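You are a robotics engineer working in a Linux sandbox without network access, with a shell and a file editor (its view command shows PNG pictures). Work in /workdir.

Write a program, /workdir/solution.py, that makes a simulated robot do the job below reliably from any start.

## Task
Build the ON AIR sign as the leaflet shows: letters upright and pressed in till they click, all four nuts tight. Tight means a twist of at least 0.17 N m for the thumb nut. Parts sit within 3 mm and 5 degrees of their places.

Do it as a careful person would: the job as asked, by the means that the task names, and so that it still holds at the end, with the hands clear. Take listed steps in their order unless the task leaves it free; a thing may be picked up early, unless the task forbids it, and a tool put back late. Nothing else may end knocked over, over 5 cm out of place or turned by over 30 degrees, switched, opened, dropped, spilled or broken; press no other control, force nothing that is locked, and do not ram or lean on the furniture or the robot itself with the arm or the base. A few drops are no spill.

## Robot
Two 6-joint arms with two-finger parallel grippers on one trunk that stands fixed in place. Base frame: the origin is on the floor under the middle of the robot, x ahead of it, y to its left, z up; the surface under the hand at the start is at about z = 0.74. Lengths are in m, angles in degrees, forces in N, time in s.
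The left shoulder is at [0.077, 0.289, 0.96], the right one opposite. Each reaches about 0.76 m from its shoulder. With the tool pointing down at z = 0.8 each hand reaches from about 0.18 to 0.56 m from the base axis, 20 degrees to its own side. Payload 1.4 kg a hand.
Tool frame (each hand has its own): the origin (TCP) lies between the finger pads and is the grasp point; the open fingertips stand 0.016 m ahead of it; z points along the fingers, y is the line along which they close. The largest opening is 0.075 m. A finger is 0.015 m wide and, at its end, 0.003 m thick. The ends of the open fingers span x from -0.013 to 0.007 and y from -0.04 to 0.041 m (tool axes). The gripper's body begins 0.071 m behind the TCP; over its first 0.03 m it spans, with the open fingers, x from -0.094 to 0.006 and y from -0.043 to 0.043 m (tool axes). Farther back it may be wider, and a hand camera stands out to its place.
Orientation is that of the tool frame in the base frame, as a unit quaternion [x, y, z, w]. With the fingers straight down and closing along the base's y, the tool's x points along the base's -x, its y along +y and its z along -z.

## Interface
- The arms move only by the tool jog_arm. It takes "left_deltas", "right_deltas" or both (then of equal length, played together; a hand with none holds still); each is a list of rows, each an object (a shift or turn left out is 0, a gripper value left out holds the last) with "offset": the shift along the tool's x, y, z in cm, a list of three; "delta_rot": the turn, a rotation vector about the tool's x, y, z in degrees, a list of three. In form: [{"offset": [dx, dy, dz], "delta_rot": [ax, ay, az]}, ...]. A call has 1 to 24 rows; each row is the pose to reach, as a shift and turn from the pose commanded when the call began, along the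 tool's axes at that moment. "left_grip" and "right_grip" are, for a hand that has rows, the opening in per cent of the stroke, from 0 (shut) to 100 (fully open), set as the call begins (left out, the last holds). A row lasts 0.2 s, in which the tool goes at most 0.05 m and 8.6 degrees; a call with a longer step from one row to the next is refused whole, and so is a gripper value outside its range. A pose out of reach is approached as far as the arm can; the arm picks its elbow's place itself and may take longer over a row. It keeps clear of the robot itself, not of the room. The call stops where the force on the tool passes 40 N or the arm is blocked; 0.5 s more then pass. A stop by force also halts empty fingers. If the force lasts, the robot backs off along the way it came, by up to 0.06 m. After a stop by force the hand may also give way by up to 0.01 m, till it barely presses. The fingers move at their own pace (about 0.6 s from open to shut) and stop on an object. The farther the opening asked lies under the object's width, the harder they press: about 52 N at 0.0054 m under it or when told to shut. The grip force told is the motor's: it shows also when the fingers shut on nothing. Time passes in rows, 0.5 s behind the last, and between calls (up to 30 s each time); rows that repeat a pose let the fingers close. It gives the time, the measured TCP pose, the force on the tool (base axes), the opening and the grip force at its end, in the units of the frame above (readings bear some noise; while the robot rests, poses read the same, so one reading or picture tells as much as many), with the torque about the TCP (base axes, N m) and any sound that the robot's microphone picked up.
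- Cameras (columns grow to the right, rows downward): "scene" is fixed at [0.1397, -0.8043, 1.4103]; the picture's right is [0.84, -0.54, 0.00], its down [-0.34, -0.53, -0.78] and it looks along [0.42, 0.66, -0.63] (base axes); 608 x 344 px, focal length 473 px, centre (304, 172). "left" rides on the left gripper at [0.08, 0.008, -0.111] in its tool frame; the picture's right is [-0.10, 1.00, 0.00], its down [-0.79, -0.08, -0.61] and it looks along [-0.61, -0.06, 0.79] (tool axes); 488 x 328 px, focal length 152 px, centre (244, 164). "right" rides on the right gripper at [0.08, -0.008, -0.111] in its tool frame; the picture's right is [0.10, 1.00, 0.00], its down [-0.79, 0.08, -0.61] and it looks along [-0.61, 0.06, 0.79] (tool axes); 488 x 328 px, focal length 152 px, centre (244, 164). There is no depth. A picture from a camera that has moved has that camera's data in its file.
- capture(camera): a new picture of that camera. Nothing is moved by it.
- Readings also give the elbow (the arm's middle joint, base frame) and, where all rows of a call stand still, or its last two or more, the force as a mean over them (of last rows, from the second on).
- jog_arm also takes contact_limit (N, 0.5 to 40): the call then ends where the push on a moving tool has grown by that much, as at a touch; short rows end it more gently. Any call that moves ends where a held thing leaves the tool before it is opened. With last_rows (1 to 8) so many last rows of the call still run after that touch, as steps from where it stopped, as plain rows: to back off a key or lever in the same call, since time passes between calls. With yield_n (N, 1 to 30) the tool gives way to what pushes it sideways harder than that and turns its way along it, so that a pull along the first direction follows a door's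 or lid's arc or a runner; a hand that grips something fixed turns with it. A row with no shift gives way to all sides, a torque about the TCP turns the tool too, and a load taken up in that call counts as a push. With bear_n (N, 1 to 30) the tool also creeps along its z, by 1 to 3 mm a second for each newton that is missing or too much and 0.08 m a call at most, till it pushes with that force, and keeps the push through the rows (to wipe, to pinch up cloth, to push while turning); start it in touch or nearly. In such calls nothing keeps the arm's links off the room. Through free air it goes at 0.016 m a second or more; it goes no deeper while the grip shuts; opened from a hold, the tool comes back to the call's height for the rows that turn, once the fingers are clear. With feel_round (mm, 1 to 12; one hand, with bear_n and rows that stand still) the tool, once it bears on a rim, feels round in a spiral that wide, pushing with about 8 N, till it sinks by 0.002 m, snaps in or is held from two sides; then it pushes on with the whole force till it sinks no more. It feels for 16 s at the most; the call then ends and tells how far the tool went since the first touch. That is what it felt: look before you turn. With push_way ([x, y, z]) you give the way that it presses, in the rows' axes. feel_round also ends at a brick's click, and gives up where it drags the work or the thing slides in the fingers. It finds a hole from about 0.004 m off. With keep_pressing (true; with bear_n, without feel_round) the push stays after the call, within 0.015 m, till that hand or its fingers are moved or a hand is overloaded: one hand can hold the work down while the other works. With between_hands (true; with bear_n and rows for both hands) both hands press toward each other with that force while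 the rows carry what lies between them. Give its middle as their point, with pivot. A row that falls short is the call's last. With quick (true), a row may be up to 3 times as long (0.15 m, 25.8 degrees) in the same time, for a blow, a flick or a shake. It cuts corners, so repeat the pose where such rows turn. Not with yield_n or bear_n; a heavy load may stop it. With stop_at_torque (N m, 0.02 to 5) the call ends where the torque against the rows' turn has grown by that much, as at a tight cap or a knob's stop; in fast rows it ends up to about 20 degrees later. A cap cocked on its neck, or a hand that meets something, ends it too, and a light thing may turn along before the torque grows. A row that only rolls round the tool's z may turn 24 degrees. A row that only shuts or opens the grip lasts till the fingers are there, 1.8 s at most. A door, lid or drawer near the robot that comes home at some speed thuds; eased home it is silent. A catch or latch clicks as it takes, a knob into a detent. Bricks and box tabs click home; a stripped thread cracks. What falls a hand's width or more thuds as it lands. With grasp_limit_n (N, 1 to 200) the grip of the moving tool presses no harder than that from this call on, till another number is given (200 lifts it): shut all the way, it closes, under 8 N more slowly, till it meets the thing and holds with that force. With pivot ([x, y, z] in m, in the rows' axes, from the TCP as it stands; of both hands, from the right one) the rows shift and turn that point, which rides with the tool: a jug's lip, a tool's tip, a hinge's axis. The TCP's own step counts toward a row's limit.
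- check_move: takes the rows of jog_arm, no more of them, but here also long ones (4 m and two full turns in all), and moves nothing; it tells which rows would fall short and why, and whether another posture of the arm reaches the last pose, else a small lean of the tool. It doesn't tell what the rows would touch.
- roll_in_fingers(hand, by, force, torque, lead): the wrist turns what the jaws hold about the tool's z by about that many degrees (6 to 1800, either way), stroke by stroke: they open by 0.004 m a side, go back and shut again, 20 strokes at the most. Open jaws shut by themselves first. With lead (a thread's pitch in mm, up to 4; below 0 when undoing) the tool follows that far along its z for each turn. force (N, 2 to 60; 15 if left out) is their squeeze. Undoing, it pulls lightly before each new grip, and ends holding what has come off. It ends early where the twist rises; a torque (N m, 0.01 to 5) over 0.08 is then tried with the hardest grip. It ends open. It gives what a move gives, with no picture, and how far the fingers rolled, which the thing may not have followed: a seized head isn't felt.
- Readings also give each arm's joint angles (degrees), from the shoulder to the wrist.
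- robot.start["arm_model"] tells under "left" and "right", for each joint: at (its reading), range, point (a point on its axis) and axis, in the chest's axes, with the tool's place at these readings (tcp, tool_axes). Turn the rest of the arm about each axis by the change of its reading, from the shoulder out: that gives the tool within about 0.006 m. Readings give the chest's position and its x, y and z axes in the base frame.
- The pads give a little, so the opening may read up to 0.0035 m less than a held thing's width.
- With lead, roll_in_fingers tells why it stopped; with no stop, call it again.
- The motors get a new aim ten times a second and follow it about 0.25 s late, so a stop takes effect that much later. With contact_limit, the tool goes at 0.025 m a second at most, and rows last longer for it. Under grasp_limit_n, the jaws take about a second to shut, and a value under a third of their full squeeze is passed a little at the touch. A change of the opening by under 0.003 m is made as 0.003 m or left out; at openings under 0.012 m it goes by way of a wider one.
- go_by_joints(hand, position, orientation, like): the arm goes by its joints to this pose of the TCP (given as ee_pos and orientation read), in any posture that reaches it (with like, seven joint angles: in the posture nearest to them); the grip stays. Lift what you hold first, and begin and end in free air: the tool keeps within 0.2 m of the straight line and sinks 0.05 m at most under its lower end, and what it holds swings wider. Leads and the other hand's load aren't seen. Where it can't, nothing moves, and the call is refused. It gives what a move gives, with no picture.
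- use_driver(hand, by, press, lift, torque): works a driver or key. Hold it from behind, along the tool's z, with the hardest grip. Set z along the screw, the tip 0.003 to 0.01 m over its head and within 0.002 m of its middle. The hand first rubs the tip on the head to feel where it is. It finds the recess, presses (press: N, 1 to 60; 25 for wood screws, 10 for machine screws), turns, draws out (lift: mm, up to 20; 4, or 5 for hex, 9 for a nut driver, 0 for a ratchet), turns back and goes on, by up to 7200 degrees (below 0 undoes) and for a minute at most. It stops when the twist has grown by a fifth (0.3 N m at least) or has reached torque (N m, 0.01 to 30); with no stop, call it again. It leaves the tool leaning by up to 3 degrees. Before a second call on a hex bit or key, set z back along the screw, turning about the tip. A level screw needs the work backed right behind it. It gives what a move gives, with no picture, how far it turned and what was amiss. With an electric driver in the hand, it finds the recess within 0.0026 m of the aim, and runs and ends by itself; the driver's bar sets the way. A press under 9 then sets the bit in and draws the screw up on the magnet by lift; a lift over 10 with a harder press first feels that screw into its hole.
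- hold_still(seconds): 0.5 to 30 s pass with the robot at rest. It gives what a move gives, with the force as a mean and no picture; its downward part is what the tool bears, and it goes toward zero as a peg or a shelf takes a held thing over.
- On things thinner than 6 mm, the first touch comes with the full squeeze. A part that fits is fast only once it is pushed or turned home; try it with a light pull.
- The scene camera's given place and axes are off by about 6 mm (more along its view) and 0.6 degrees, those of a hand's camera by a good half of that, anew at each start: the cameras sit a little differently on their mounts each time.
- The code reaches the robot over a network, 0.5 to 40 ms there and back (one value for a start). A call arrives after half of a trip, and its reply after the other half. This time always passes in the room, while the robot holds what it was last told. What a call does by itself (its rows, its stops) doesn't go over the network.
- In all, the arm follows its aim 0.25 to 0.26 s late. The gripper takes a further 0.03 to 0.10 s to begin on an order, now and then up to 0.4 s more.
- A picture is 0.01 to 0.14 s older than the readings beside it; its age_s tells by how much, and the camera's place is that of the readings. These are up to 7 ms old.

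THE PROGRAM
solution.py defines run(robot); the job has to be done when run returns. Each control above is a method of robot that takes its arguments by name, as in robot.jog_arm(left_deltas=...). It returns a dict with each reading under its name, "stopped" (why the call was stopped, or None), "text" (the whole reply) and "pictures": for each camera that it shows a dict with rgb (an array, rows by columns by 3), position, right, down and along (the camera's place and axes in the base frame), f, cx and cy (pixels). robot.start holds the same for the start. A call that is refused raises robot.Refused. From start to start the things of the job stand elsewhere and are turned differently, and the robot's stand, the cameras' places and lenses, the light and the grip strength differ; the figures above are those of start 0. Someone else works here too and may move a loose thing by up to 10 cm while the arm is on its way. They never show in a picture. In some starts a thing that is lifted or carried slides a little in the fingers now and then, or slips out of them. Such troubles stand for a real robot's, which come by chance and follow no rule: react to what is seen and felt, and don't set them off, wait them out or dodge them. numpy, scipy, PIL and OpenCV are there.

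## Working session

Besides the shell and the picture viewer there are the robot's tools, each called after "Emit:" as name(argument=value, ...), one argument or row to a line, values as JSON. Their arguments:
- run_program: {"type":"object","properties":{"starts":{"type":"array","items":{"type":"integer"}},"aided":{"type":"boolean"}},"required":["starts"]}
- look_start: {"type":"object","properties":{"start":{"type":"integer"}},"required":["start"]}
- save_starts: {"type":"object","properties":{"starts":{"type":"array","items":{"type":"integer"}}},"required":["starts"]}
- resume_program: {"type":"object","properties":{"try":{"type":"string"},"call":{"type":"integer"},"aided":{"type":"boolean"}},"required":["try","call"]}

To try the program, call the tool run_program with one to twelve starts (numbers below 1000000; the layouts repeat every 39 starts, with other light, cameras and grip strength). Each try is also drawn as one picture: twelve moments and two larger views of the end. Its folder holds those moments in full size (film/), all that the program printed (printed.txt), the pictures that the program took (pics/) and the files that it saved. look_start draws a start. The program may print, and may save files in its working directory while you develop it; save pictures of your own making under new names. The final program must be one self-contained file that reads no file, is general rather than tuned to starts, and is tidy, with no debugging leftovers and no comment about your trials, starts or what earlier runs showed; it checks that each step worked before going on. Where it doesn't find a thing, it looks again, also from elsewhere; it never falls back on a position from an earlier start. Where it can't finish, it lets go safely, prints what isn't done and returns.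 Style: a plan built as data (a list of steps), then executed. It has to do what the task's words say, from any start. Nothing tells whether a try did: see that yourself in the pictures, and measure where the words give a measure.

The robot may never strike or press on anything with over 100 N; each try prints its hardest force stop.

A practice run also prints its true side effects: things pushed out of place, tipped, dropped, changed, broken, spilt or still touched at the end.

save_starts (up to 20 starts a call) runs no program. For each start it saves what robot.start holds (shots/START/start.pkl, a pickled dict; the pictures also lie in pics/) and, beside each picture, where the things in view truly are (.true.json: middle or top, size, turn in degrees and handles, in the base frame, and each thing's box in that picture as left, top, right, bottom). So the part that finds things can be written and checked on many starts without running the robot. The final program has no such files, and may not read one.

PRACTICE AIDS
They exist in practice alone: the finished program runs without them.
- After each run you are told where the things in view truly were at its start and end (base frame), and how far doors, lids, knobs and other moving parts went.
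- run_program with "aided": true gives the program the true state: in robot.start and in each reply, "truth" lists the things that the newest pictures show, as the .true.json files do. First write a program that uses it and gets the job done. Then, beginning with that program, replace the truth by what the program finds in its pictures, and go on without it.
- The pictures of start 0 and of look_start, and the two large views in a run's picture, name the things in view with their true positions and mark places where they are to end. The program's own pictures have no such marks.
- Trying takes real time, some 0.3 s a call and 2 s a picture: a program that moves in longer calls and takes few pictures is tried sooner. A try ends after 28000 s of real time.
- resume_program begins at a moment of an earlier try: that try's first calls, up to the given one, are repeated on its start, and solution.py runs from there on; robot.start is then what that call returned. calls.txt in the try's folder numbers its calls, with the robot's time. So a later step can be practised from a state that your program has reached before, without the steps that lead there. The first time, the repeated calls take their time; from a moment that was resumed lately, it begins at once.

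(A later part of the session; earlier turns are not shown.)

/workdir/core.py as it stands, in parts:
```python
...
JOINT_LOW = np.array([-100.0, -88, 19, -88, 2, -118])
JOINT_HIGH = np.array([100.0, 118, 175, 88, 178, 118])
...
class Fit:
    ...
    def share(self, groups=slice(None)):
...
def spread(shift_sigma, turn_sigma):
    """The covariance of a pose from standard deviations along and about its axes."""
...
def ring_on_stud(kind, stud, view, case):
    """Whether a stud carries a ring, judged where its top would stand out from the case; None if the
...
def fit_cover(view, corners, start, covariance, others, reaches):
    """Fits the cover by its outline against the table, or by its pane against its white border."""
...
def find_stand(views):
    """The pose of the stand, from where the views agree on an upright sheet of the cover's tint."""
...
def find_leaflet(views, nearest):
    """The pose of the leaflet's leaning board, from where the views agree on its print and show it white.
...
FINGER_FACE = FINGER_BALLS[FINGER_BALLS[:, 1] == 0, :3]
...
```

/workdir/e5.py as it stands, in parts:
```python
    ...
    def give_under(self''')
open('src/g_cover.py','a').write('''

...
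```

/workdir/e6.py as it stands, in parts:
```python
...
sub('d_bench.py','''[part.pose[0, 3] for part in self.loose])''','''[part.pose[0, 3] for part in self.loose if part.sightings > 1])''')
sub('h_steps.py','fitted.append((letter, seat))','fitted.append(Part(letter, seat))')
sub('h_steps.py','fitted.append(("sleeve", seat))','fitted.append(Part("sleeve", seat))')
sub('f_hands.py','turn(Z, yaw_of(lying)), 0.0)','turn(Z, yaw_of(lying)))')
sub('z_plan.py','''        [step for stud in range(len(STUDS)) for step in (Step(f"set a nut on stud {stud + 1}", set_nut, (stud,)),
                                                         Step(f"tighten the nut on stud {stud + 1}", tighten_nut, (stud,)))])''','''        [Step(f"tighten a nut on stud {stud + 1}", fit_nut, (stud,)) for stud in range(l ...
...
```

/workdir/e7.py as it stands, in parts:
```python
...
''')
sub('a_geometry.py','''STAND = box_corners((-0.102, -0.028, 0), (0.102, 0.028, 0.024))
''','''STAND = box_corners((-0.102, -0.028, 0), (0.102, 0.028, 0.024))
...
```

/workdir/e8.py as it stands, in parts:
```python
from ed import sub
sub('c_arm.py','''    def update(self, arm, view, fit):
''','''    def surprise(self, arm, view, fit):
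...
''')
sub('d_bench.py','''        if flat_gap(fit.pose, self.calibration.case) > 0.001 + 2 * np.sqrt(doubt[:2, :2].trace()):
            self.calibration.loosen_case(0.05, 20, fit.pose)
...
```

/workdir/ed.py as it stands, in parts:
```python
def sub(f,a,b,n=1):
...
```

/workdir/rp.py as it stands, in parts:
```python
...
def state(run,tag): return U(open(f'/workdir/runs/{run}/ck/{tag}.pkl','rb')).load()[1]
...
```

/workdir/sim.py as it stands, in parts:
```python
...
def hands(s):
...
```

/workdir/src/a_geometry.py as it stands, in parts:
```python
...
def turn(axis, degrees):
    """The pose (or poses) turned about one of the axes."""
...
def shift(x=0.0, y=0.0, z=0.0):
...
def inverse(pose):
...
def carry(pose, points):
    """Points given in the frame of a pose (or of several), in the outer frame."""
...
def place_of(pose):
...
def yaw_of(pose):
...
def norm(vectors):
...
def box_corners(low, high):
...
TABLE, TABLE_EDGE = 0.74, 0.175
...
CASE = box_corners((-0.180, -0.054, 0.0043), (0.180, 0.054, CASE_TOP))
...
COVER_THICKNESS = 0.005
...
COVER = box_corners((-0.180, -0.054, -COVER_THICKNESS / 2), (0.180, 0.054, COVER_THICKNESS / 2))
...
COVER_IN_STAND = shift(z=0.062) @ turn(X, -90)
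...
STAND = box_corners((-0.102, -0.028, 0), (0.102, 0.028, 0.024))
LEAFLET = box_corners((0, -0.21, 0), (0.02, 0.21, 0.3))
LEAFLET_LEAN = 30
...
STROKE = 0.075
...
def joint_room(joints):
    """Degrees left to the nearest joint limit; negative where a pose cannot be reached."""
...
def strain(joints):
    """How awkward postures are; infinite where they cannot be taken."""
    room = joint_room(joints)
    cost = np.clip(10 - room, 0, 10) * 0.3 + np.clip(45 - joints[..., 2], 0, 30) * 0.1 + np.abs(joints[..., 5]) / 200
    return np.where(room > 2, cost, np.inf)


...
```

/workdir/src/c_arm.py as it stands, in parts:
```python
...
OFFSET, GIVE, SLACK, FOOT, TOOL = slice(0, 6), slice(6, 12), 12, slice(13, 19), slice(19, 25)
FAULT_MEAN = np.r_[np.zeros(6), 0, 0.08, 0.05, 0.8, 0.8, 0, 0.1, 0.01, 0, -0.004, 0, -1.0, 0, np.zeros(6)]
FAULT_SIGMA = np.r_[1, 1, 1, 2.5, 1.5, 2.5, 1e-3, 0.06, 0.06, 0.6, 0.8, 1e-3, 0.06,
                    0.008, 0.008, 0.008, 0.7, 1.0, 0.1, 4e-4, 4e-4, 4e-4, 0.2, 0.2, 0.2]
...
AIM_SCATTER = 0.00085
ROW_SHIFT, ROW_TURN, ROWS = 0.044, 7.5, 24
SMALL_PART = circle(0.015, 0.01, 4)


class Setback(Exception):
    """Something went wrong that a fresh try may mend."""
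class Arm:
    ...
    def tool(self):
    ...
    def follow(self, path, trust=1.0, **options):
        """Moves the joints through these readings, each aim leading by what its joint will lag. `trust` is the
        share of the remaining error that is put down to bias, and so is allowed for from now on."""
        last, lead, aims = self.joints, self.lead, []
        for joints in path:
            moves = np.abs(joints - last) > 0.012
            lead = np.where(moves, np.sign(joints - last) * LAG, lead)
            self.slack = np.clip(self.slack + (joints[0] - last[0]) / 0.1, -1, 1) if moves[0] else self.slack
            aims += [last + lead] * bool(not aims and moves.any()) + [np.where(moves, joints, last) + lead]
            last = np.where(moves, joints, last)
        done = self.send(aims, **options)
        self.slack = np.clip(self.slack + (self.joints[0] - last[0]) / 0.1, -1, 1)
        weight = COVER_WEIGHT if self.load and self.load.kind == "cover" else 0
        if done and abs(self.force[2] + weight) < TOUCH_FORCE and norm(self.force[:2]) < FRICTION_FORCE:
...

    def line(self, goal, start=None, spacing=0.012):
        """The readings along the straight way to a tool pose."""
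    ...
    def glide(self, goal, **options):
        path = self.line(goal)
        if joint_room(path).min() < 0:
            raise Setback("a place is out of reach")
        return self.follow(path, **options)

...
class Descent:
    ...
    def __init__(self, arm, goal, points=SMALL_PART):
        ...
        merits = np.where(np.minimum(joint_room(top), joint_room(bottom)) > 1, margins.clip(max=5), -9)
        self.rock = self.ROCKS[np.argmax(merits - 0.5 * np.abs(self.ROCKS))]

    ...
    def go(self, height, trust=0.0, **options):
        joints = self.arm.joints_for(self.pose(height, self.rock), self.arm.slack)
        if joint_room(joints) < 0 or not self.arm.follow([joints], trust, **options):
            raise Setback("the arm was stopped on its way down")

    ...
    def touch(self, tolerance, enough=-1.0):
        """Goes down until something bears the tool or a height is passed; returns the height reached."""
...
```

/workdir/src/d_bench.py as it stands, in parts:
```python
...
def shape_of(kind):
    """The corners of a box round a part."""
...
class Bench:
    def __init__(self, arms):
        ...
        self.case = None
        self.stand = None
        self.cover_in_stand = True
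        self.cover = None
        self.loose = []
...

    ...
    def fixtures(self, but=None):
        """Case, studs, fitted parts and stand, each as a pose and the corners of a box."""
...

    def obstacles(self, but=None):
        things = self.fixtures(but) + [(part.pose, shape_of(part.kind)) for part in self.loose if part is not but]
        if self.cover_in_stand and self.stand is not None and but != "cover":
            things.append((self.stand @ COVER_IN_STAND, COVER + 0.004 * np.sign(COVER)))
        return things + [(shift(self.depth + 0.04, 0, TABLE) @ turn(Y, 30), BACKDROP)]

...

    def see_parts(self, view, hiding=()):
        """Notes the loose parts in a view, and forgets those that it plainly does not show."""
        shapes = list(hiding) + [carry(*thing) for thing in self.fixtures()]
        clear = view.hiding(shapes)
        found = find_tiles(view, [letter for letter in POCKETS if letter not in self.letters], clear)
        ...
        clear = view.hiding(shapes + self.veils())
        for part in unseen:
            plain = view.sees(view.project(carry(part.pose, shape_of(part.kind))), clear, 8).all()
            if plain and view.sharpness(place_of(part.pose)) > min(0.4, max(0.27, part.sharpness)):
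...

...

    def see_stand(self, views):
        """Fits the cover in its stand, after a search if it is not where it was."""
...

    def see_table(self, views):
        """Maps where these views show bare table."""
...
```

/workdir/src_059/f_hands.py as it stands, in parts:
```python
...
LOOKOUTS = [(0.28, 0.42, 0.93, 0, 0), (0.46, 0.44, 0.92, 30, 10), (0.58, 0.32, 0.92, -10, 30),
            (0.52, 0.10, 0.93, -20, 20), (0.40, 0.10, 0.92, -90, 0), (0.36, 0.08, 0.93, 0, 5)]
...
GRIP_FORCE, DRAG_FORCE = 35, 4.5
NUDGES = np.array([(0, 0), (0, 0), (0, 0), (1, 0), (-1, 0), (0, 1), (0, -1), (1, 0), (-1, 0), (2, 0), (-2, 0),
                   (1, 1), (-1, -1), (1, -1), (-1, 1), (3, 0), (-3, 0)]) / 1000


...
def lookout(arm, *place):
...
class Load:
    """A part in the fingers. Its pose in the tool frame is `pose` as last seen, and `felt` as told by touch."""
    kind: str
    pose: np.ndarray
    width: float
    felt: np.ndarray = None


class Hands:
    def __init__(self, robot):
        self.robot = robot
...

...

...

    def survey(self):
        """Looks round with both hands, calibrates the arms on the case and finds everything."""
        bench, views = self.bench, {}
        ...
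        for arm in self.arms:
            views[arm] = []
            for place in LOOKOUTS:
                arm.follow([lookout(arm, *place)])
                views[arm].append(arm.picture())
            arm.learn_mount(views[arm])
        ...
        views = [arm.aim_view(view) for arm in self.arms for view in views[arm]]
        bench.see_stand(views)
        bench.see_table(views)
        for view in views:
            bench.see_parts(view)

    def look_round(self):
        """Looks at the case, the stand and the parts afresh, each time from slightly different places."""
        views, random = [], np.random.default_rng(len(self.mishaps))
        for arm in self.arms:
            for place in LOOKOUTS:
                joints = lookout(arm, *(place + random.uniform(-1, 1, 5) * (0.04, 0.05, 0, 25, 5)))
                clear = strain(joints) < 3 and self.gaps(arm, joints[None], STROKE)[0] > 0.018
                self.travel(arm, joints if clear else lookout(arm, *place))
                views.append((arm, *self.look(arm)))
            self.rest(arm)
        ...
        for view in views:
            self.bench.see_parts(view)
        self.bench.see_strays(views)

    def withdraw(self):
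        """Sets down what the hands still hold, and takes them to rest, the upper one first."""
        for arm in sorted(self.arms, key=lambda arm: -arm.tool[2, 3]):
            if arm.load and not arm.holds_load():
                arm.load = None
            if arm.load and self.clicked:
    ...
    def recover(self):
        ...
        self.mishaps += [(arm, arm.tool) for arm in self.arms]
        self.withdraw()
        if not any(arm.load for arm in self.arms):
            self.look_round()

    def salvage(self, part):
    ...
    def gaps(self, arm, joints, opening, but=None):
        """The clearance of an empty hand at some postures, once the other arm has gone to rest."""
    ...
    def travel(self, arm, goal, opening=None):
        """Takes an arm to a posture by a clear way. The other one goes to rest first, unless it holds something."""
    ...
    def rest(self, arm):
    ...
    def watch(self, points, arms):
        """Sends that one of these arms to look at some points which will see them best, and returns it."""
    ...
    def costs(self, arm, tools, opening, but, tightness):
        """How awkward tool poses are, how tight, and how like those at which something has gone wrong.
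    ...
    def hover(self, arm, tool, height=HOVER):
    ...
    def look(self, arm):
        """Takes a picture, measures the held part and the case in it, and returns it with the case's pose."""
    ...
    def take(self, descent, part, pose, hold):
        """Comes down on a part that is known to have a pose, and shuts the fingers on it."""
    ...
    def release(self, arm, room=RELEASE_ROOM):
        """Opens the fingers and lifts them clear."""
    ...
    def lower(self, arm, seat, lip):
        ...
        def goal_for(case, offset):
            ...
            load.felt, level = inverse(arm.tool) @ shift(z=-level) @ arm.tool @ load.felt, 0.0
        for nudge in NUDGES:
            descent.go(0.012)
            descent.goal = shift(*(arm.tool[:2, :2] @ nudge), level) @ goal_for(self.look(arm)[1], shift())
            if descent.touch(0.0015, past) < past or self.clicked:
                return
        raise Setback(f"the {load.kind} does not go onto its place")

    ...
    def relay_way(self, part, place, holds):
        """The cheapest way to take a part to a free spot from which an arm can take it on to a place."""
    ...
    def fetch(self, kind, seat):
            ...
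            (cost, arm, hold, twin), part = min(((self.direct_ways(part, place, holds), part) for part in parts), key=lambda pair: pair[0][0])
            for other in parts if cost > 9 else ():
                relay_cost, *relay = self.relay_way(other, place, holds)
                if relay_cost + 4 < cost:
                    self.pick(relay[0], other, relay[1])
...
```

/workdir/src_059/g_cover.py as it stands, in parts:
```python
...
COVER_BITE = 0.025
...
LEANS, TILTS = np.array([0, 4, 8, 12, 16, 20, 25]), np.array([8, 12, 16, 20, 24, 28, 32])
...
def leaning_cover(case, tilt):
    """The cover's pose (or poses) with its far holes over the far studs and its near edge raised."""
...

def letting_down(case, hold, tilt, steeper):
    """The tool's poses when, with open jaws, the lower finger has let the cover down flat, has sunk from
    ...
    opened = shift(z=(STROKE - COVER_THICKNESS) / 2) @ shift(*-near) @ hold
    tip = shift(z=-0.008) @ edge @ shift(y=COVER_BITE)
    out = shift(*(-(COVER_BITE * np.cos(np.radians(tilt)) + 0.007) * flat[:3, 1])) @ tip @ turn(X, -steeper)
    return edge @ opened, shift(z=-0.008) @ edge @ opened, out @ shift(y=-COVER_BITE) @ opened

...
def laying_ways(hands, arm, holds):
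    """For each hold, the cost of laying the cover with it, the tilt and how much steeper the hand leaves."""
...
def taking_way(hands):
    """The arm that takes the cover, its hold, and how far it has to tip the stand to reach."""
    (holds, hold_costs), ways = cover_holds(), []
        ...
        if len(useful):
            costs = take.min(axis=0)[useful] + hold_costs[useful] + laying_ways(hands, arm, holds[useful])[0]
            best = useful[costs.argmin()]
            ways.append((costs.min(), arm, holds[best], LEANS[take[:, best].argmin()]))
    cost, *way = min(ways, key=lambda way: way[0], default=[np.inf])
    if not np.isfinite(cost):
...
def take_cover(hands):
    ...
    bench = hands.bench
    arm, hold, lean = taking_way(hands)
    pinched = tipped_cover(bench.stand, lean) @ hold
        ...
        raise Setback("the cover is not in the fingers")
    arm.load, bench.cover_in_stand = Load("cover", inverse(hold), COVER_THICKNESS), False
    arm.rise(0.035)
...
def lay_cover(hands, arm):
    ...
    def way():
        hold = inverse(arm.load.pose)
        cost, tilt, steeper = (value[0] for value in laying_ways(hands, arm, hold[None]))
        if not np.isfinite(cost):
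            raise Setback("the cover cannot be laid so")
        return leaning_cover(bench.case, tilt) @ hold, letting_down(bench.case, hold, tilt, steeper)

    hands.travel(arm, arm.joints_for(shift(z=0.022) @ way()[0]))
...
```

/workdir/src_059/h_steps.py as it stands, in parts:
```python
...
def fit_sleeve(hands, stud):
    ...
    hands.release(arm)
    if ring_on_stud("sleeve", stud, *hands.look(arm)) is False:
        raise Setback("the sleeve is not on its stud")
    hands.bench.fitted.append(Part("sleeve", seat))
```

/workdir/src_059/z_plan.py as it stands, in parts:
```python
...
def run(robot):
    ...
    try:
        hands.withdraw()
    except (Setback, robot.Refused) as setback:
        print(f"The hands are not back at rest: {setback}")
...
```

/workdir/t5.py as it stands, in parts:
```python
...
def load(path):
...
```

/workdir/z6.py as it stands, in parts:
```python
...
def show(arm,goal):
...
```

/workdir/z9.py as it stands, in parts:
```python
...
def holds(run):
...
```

```bash
cd /workdir; cat > e9.py <<'EOF'
from ed import sub
sub('c_arm.py','0, 0.08, 0.05, 0.8, 0.8, 0, 0.1,','0, 0.08, 0.05, 0.7, 1.7, 0, 0.1,')
sub('c_arm.py','0.06, 0.06, 0.6, 0.8, 1e-3','0.06, 0.06, 0.4, 0.7, 1e-3')
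sub('a_geometry.py','LEAFLET = box_corners((0, -0.21, 0), (0.02, 0.21, 0.3))','LEAFLET = box_corners((0, -0.215, 0), (0.04, 0.215, 0.305))')
sub('a_geometry.py','np.clip(45 - joints[..., 2], 0, 30) * 0.1','np.clip(50 - joints[..., 2], 0, 50) ** 2 * 0.008')
sub('c_arm.py','self.ROCKS[np.argmax(merits - 0.5 * np.abs(self.ROCKS))]','self.ROCKS[np.argmax(merits - 0.5 * np.abs(self.ROCKS) - np.minimum(strain(hop), 9))]')
# bench
sub('d_bench.py','''        self.stand = None
''','''        self.stand = None
        self.leaflet = None
''')
sub('d_bench.py','''        return things + [(shift(self.depth''','''        things += [(self.leaflet, LEAFLET)] * (self.leaflet is not None)
        return things + [(shift(self.depth''')
sub('d_bench.py','''    def see_parts(self, view, hiding=()):
        """Notes the loose parts in a view, and forgets those that it plainly does not show."""
        shapes = list(hiding) + [carry(*thing) for thing in self.fixtures()]
''','''    def see_parts(self, view, forget=True):
        """Notes the loose parts in a view, and may forget those that it plainly does not show."""
        shapes = [carry(*thing) for thing in self.fixtures()] + [carry(self.leaflet @ shift(z=0.04), LEAFLET[:4])]
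''')
sub('d_bench.py','''        for part in unseen:
            plain''','''        for part in unseen if forget else ():
            plain''')
s=open('src/d_bench.py').read();a=s.index('    def see_stand');b=s.index('    def see_table')
open('src/d_bench.py','w').write(s[:a]+'''    def fit_stand(self, views, pose):
        """Moves the stand from a pose until its cover fits these views. Returns how many marks agree, and the pose."""
        covariance, agreed = spread((0.012, 3e-4, 0.006), (0.2, 2, 0.1)), 0
        for view in views:
            hiding = [carry(self.case, CASE), carry(pose, STAND)]
            fit = fit_cover(view, COVER, pose @ COVER_IN_STAND, covariance + spread(3e-4, 0.05), hiding, (5, 3, 2, 1.5))
            if fit.agreed.sum() >= 15 and fit.share() > 0.4:
                pose = shift(*place_of(fit.pose)[:2], TABLE) @ turn(Z, yaw_of(fit.pose))
                covariance = inverse(inverse(covariance) + 0.1 * fit.information)
                agreed += fit.agreed.sum()
        return agreed, pose

    def see_stand(self, views):
        """Finds the cover in its stand where it was or, with several views, anywhere. Tells whether it did."""
        starts = [self.stand, find_stand(views) if len(views) > 1 else None]
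        agreed, pose = max((self.fit_stand(views, start) for start in starts if start is not None), key=lambda fit: fit[0], default=(0, None))
        if agreed >= 25:
            self.stand, self.depth = pose, max(self.depth, carry(pose, COVER)[:, 0].max())
        return agreed >= 25

'''+s[b:])
# hands
sub('f_hands.py','''NUDGES = np.array([(0, 0), (0, 0), (0, 0), (1, 0), (-1, 0), (0, 1), (0, -1), (1, 0), (-1, 0), (2, 0), (-2, 0),
                   (1, 1), (-1, -1), (1, -1), (-1, 1), (3, 0), (-3, 0)]) / 1000
''','''PECKS = 24
''')
sub('f_hands.py','''class Hands:
''','''class Search:
    """Where a seat may lie from where it is seen, along the tool's x and y, given the pecks that missed it."""
    SPOTS = np.mgrid[-0.0048:0.005:0.0004, -0.0036:0.004:0.0004].reshape(2, -1).T
    CATCHES = np.exp(-0.5 * (norm(SPOTS[:, None] - SPOTS) / 0.0008) ** 2)

    def __init__(self):
        self.chances = (1 + norm(self.SPOTS / (0.002, 0.0012)) ** 2) ** -2.5
        self.drift = np.zeros(2)

    @property
    def aim(self):
        """The likeliest spot, less what the arm tends to land off its aim."""
        return self.SPOTS[np.argmax(self.CATCHES @ self.chances)] - self.drift

    def missed(self, landing):
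        self.drift = self.drift + 0.35 * np.clip(landing - self.aim - self.drift, -0.002, 0.002)
        self.chances = self.chances * (1 - 0.75 * special.ndtr((0.0009 - norm(self.SPOTS - landing)) / 0.0003))


class Hands:
''')
sub('f_hands.py','''        for nudge in NUDGES:
            descent.go(0.012)
            descent.goal = shift(*(arm.tool[:2, :2] @ nudge), level) @ goal_for(self.look(arm)[1], shift())
            if descent.touch(0.0015, past) < past or self.clicked:
                return
''','''        search = Search()
        for _ in range(PECKS):
            descent.go(0.012)
            goal, axes = goal_for(self.look(arm)[1], shift()), arm.tool[:2, :2]
            descent.goal = shift(*(axes @ search.aim), level) @ goal
            if descent.touch(0.0015, past) < past or self.clicked:
                return
            search.missed((carry(arm.tool, descent.points) - carry(goal, descent.points)).mean(axis=0)[:2] @ axes)
''')
sub('f_hands.py','''            self.bench.see_parts(view)
            if 0 < part.sightings <= sightings:
                view = self.look(self.watch(carry(part.pose, shape_of(part.kind)), [arm]))[0]
                self.bench.see_parts(view)
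                self.travel(arm, self.hover(arm, tool_for()))
            if part.sightings <= min(sightings, 1):
                break
''','''            self.bench.see_parts(view, forget=False)
            if part.sightings == sightings:
                view = self.look(self.watch(carry(part.pose, shape_of(part.kind)), [arm]))[0]
                self.bench.see_parts(view)
                if part.sightings <= 1:
                    break
                self.travel(arm, self.hover(arm, tool_for()))
''')
sub('f_hands.py','''            for other in parts if cost > 9 else ():
                relay_cost, *relay = self.relay_way(other, place, holds)
                if relay_cost + 4 < cost:''','''            for other in parts if cost > 7 else ():
                relay_cost, *relay = self.relay_way(other, place, holds)
                if relay_cost + 3 < cost:''')
sub('f_hands.py','''            views[arm] = []
            for place in LOOKOUTS:
                arm.follow([lookout(arm, *place)])
''','''            views[arm] = []
            for joints in self.lookouts(arm):
                arm.follow([joints])
''')
sub('f_hands.py','''    def survey(self):
''','''    def lookouts(self, arm):
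        """The postures from which an arm looks round, slightly different ones after each mishap."""
        random = np.random.default_rng(len(self.mishaps))
        for place in LOOKOUTS:
            joints = lookout(arm, *(place + random.uniform(-1, 1, 5) * (0.04, 0.05, 0, 25, 5)))
            fit = self.mishaps and strain(joints) < 3 and (self.bench.case is None or self.gaps(arm, joints[None], STROKE)[0] > 0.018)
            yield joints if fit else lookout(arm, *place)

    def survey(self):
''')
sub('f_hands.py','''        bench.see_stand(views)
        bench.see_table(views)
''','''        if not bench.see_stand(views):
            raise Setback("the cover is not to be seen")
        bench.leaflet = find_leaflet(views, bench.stand[0, 3])
        bench.see_table(views)
''')
sub('f_hands.py','''        """Looks at the case, the stand and the parts afresh, each time from slightly different places."""
        views, random = [], np.random.default_rng(len(self.mishaps))
        for arm in self.arms:
            for place in LOOKOUTS:
                joints = lookout(arm, *(place + random.uniform(-1, 1, 5) * (0.04, 0.05, 0, 25, 5)))
                clear = strain(joints) < 3 and self.gaps(arm, joints[None], STROKE)[0] > 0.018
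                self.travel(arm, joints if clear else lookout(arm, *place))
''','''        """Looks at the case, the stand and the parts afresh."""
        views = []
        for arm in self.arms:
            for joints in self.lookouts(arm):
                self.travel(arm, joints)
''')
sub('f_hands.py','''        self.withdraw()
        if not any(arm.load for arm in self.arms):
            self.look_round()
''','''        if self.bench.leaflet is not None:
            self.withdraw()
            if not any(arm.load for arm in self.arms):
                self.look_round()

    def finish(self):
        """Frees the hands for good: what cannot be set aside is lowered until it is borne, and let go."""
        try:
            self.withdraw()
        finally:
            for arm in [arm for arm in self.arms if arm.load]:
                path = arm.line(shift(z=TABLE - carry(arm.tool @ arm.load.pose, shape_of(arm.load.kind))[:, 2].min()) @ arm.tool)
                arm.follow([arm.joints, *path[joint_room(path) > 0]], contact_limit=8)
                self.release(arm, STROKE)
                self.rest(arm)
''')
sub('d_bench.py','''    def obstacles(self, but=None):
        things =''','''    def obstacles(self, but=None):
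        if self.case is None:
            return []
        things =''')
sub('f_hands.py',"(self.bench.case is None or self.gaps(arm, joints[None], STROKE)[0] > 0.018)","(self.bench.leaflet is None or self.gaps(arm, joints[None], STROKE)[0] > 0.018)")
sub('z_plan.py','''        hands.withdraw()
''','''        hands.finish()
''')
# sleeve check
sub('h_steps.py','''    if ring_on_stud("sleeve", stud, *hands.look(arm)) is False:
        raise Setback("the sleeve is not on its stud")
''','''    if not ring_on_stud("sleeve", stud, *hands.look(arm)):
        watcher = hands.watch(carry(hands.bench.case @ seat, shape_of("sleeve")), [arm])
        if ring_on_stud("sleeve", stud, *hands.look(watcher)) is False:
            raise Setback("the sleeve is not on its stud")
''')
# cover
sub('g_cover.py','''def letting_down(case, hold, tilt, steeper):''','''def letting_down(case, hold, tilt, steeper, bite=COVER_BITE):''')
sub('g_cover.py','''@ edge @ shift(y=COVER_BITE)
    out = shift(*(-(COVER_BITE * np.cos''','''@ edge @ shift(y=bite)
    out = shift(*(-(bite * np.cos''')
sub('g_cover.py','out @ shift(y=-COVER_BITE) @ opened','out @ shift(y=-bite) @ opened')
sub('g_cover.py','''    """The arm that takes the cover, its hold, and how far it has to tip the stand to reach."""''','''    """The arm that takes the cover, its hold, how far it has to tip the stand to reach, and how it lays it."""''')
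sub('g_cover.py','''            costs = take.min(axis=0)[useful] + hold_costs[useful] + laying_ways(hands, arm, holds[useful])[0]
            best = useful[costs.argmin()]
            ways.append((costs.min(), arm, holds[best], LEANS[take[:, best].argmin()]))
''','''            costs, tilts, steepers = laying_ways(hands, arm, holds[useful])
            costs += take.min(axis=0)[useful] + hold_costs[useful]
            best = costs.argmin()
            ways.append((costs[best], arm, holds[useful[best]], LEANS[take[:, useful[best]].argmin()], (tilts[best], steepers[best])))
''')
sub('g_cover.py','arm, hold, lean = taking_way(hands)','arm, hold, lean, laying = taking_way(hands)')
sub('g_cover.py','Load("cover", inverse(hold), COVER_THICKNESS), False','Load("cover", inverse(hold), COVER_THICKNESS, laying=laying), False')
sub('g_cover.py','''        hold = inverse(arm.load.pose)
        cost, tilt, steeper = (value[0] for value in laying_ways(hands, arm, hold[None]))
        if not np.isfinite(cost):
            raise Setback("the cover cannot be laid so")
        return leaning_cover(bench.case, tilt) @ hold, letting_down(bench.case, hold, tilt, steeper)
''','''        hold, (tilt, steeper) = inverse(arm.load.pose), arm.load.laying
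        bite = max(COVER_BITE, carry(hold, FINGER_FACE)[:, 1].max() - COVER[0, 1])
        return leaning_cover(bench.case, tilt) @ hold, letting_down(bench.case, hold, tilt, steeper, bite)
''')
sub('f_hands.py','''    """A part in the fingers. Its pose in the tool frame is `pose` as last seen, and `felt` as told by touch."""
    kind: str
    pose: np.ndarray
    width: float
    felt: np.ndarray = None
''','''    """A part in the fingers. Its pose in the tool frame is `pose` as last seen, and `felt` as told by touch.
    `laying` holds the angles at which the cover is to be let down."""
    kind: str
    pose: np.ndarray
    width: float
    felt: np.ndarray = None
    laying: tuple = ()
''')
EOF
python3 e9.py; python3 build.py; python3 -c "
import pickle
s=pickle.load(open('shots/0/start.pkl','rb'))
m=s['arm_model']['left'];print([j['range'] for j in m['joints']] if isinstance(m,dict) and 'joints' in m else m)"; cat z33.py
```

```text
{'at': [33.39, 19.46, 0.0, 85.7, 74.41, 89.51, 33.22], 'range': [[-148.0, 173.0], [-88.0, 118.0], [0.0, 0.0], [2.0, 175.0], [-88.0, 88.0], [2.0, 178.0], [-118.0, 118.0]], 'point': [[0.06, 0.3, -0.0409], [0.0767, 0.289, 0.0], [0.0767, 0.289, 0.0], [0.1501, 0.2406, 0.2489], [0.3607, 0.1018, 0.2428], [0.3941, 0.0798, 0.169], [0.3612, 0.1011, 0.1335]], 'axis': [[0.0, 0.0, -1.0], [0.5503, 0.835, 0.0], [0.0, 0.0, 0.0], [0.5503, 0.835, 0.0], [0.5503, 0.835, 0.0], [0.8349, -0.5503, 0.0074], [-0.0015, 0.0113, 0.9999]], 'slides': [False, False, False, False, False, False, False], 'tcp': [0.3174, 0.0998, 0.0024], 'tool_axes': [[-1.0, 0.0029, -0.0015], [0.003, 0.9999, -0.0112], [0.0015, -0.0113, -0.9999]]}
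from rp import *
import sys
np.set_printoptions(precision=1,suppress=True,linewidth=200)
for run,k,tag in (('059_start15',99,'r595'),('059_start5',None,None)):
    if tag is None:
        tag=sorted([f.split('/')[-1][:-4] for f in glob.glob(f'runs/{run}/ck/r*.pkl')],key=lambda t:int(t[1:]))[-1];k=max(int(f.split('/')[-1][:-4]) for f in glob.glob(f'runs/{run}/ck/[0-9]*.pkl'))
    for t in (k,tag):
        h=state(run,t);arm=[a for a in h.arms if a.load][0];hold=inverse(arm.load.pose);print(run,t,mm(hold),laying_ways(h,arm,hold[None]))
        for tilt in TILTS:
            T=[leaning_cover(h.bench.case,tilt)@hold]+[letting_down(h.bench.case,hold,tilt,s)[j] for s,j in ((0,1),(0,2),(12,2),(24,2))]
            J=arm.joints_for(np.array(T));print('  ',tilt,'room',joint_room(J),'gap',np.array([1000*h.gaps(arm,np.nan_to_num(j[None]),o,'cover')[0] for j,o in zip(J,[.005]+[STROKE]*4)]),J[0])
```

```bash
cd /workdir; cat > e10.py <<'EOF'
from ed import sub
sub('c_arm.py','''        for joints in path:
            moves''','''        for joints in np.clip(path, JOINT_LOW + 1, JOINT_HIGH - 1):
            moves''')
sub('c_arm.py','if joint_room(path).min() < 0:\n            raise','if joint_room(path).min() < -OVERREACH:\n            raise')
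sub('c_arm.py','if joint_room(joints) < 0 or not','if joint_room(joints) < -OVERREACH or not')
sub('c_arm.py','ROW_SHIFT, ROW_TURN, ROWS = 0.044, 7.5, 24\n','ROW_SHIFT, ROW_TURN, ROWS = 0.044, 7.5, 24\nOVERREACH = 3\n')
EOF
python3 e10.py; python3 build.py dev.py xc.py xr.py xs.py; python3 - <<'EOF' 2>&1 | tail -20
from sim import *
s=Search()
for i in range(24):
    a=s.aim;print(1000*a,end=' ');s.missed(a)
import rp
h=rp.state('059_start15','s10');h.bench.leaflet=shift(.655,-.167,TABLE)@turn(Z,-7)@turn(Y,30);print(taking_way(h)[2:])
EOF
```

```text
import ok
[0. 0.] [0. 0.] [-1.2  0. ] [1.2 0. ] [-0.8  0. ] [1.2 0. ] [ 0.  -1.2] [0.  1.2] [-2.  0.] [2. 0.] [-1.6 -0.8] [-1.6  1.2] [ 1.2 -1.2] [1.2 1.2] [2.8 0. ] [-2.8  0. ] [-0.8 -1.6] [-0.4  1.2] [ 2.4 -1.2] [2.4 1.2] [-2.8 -1.2] [-2.8  1.2] [ 0.4 -1.2] [0.8 1.6] [np.int64(4), (np.int64(24), np.int64(12))]
```

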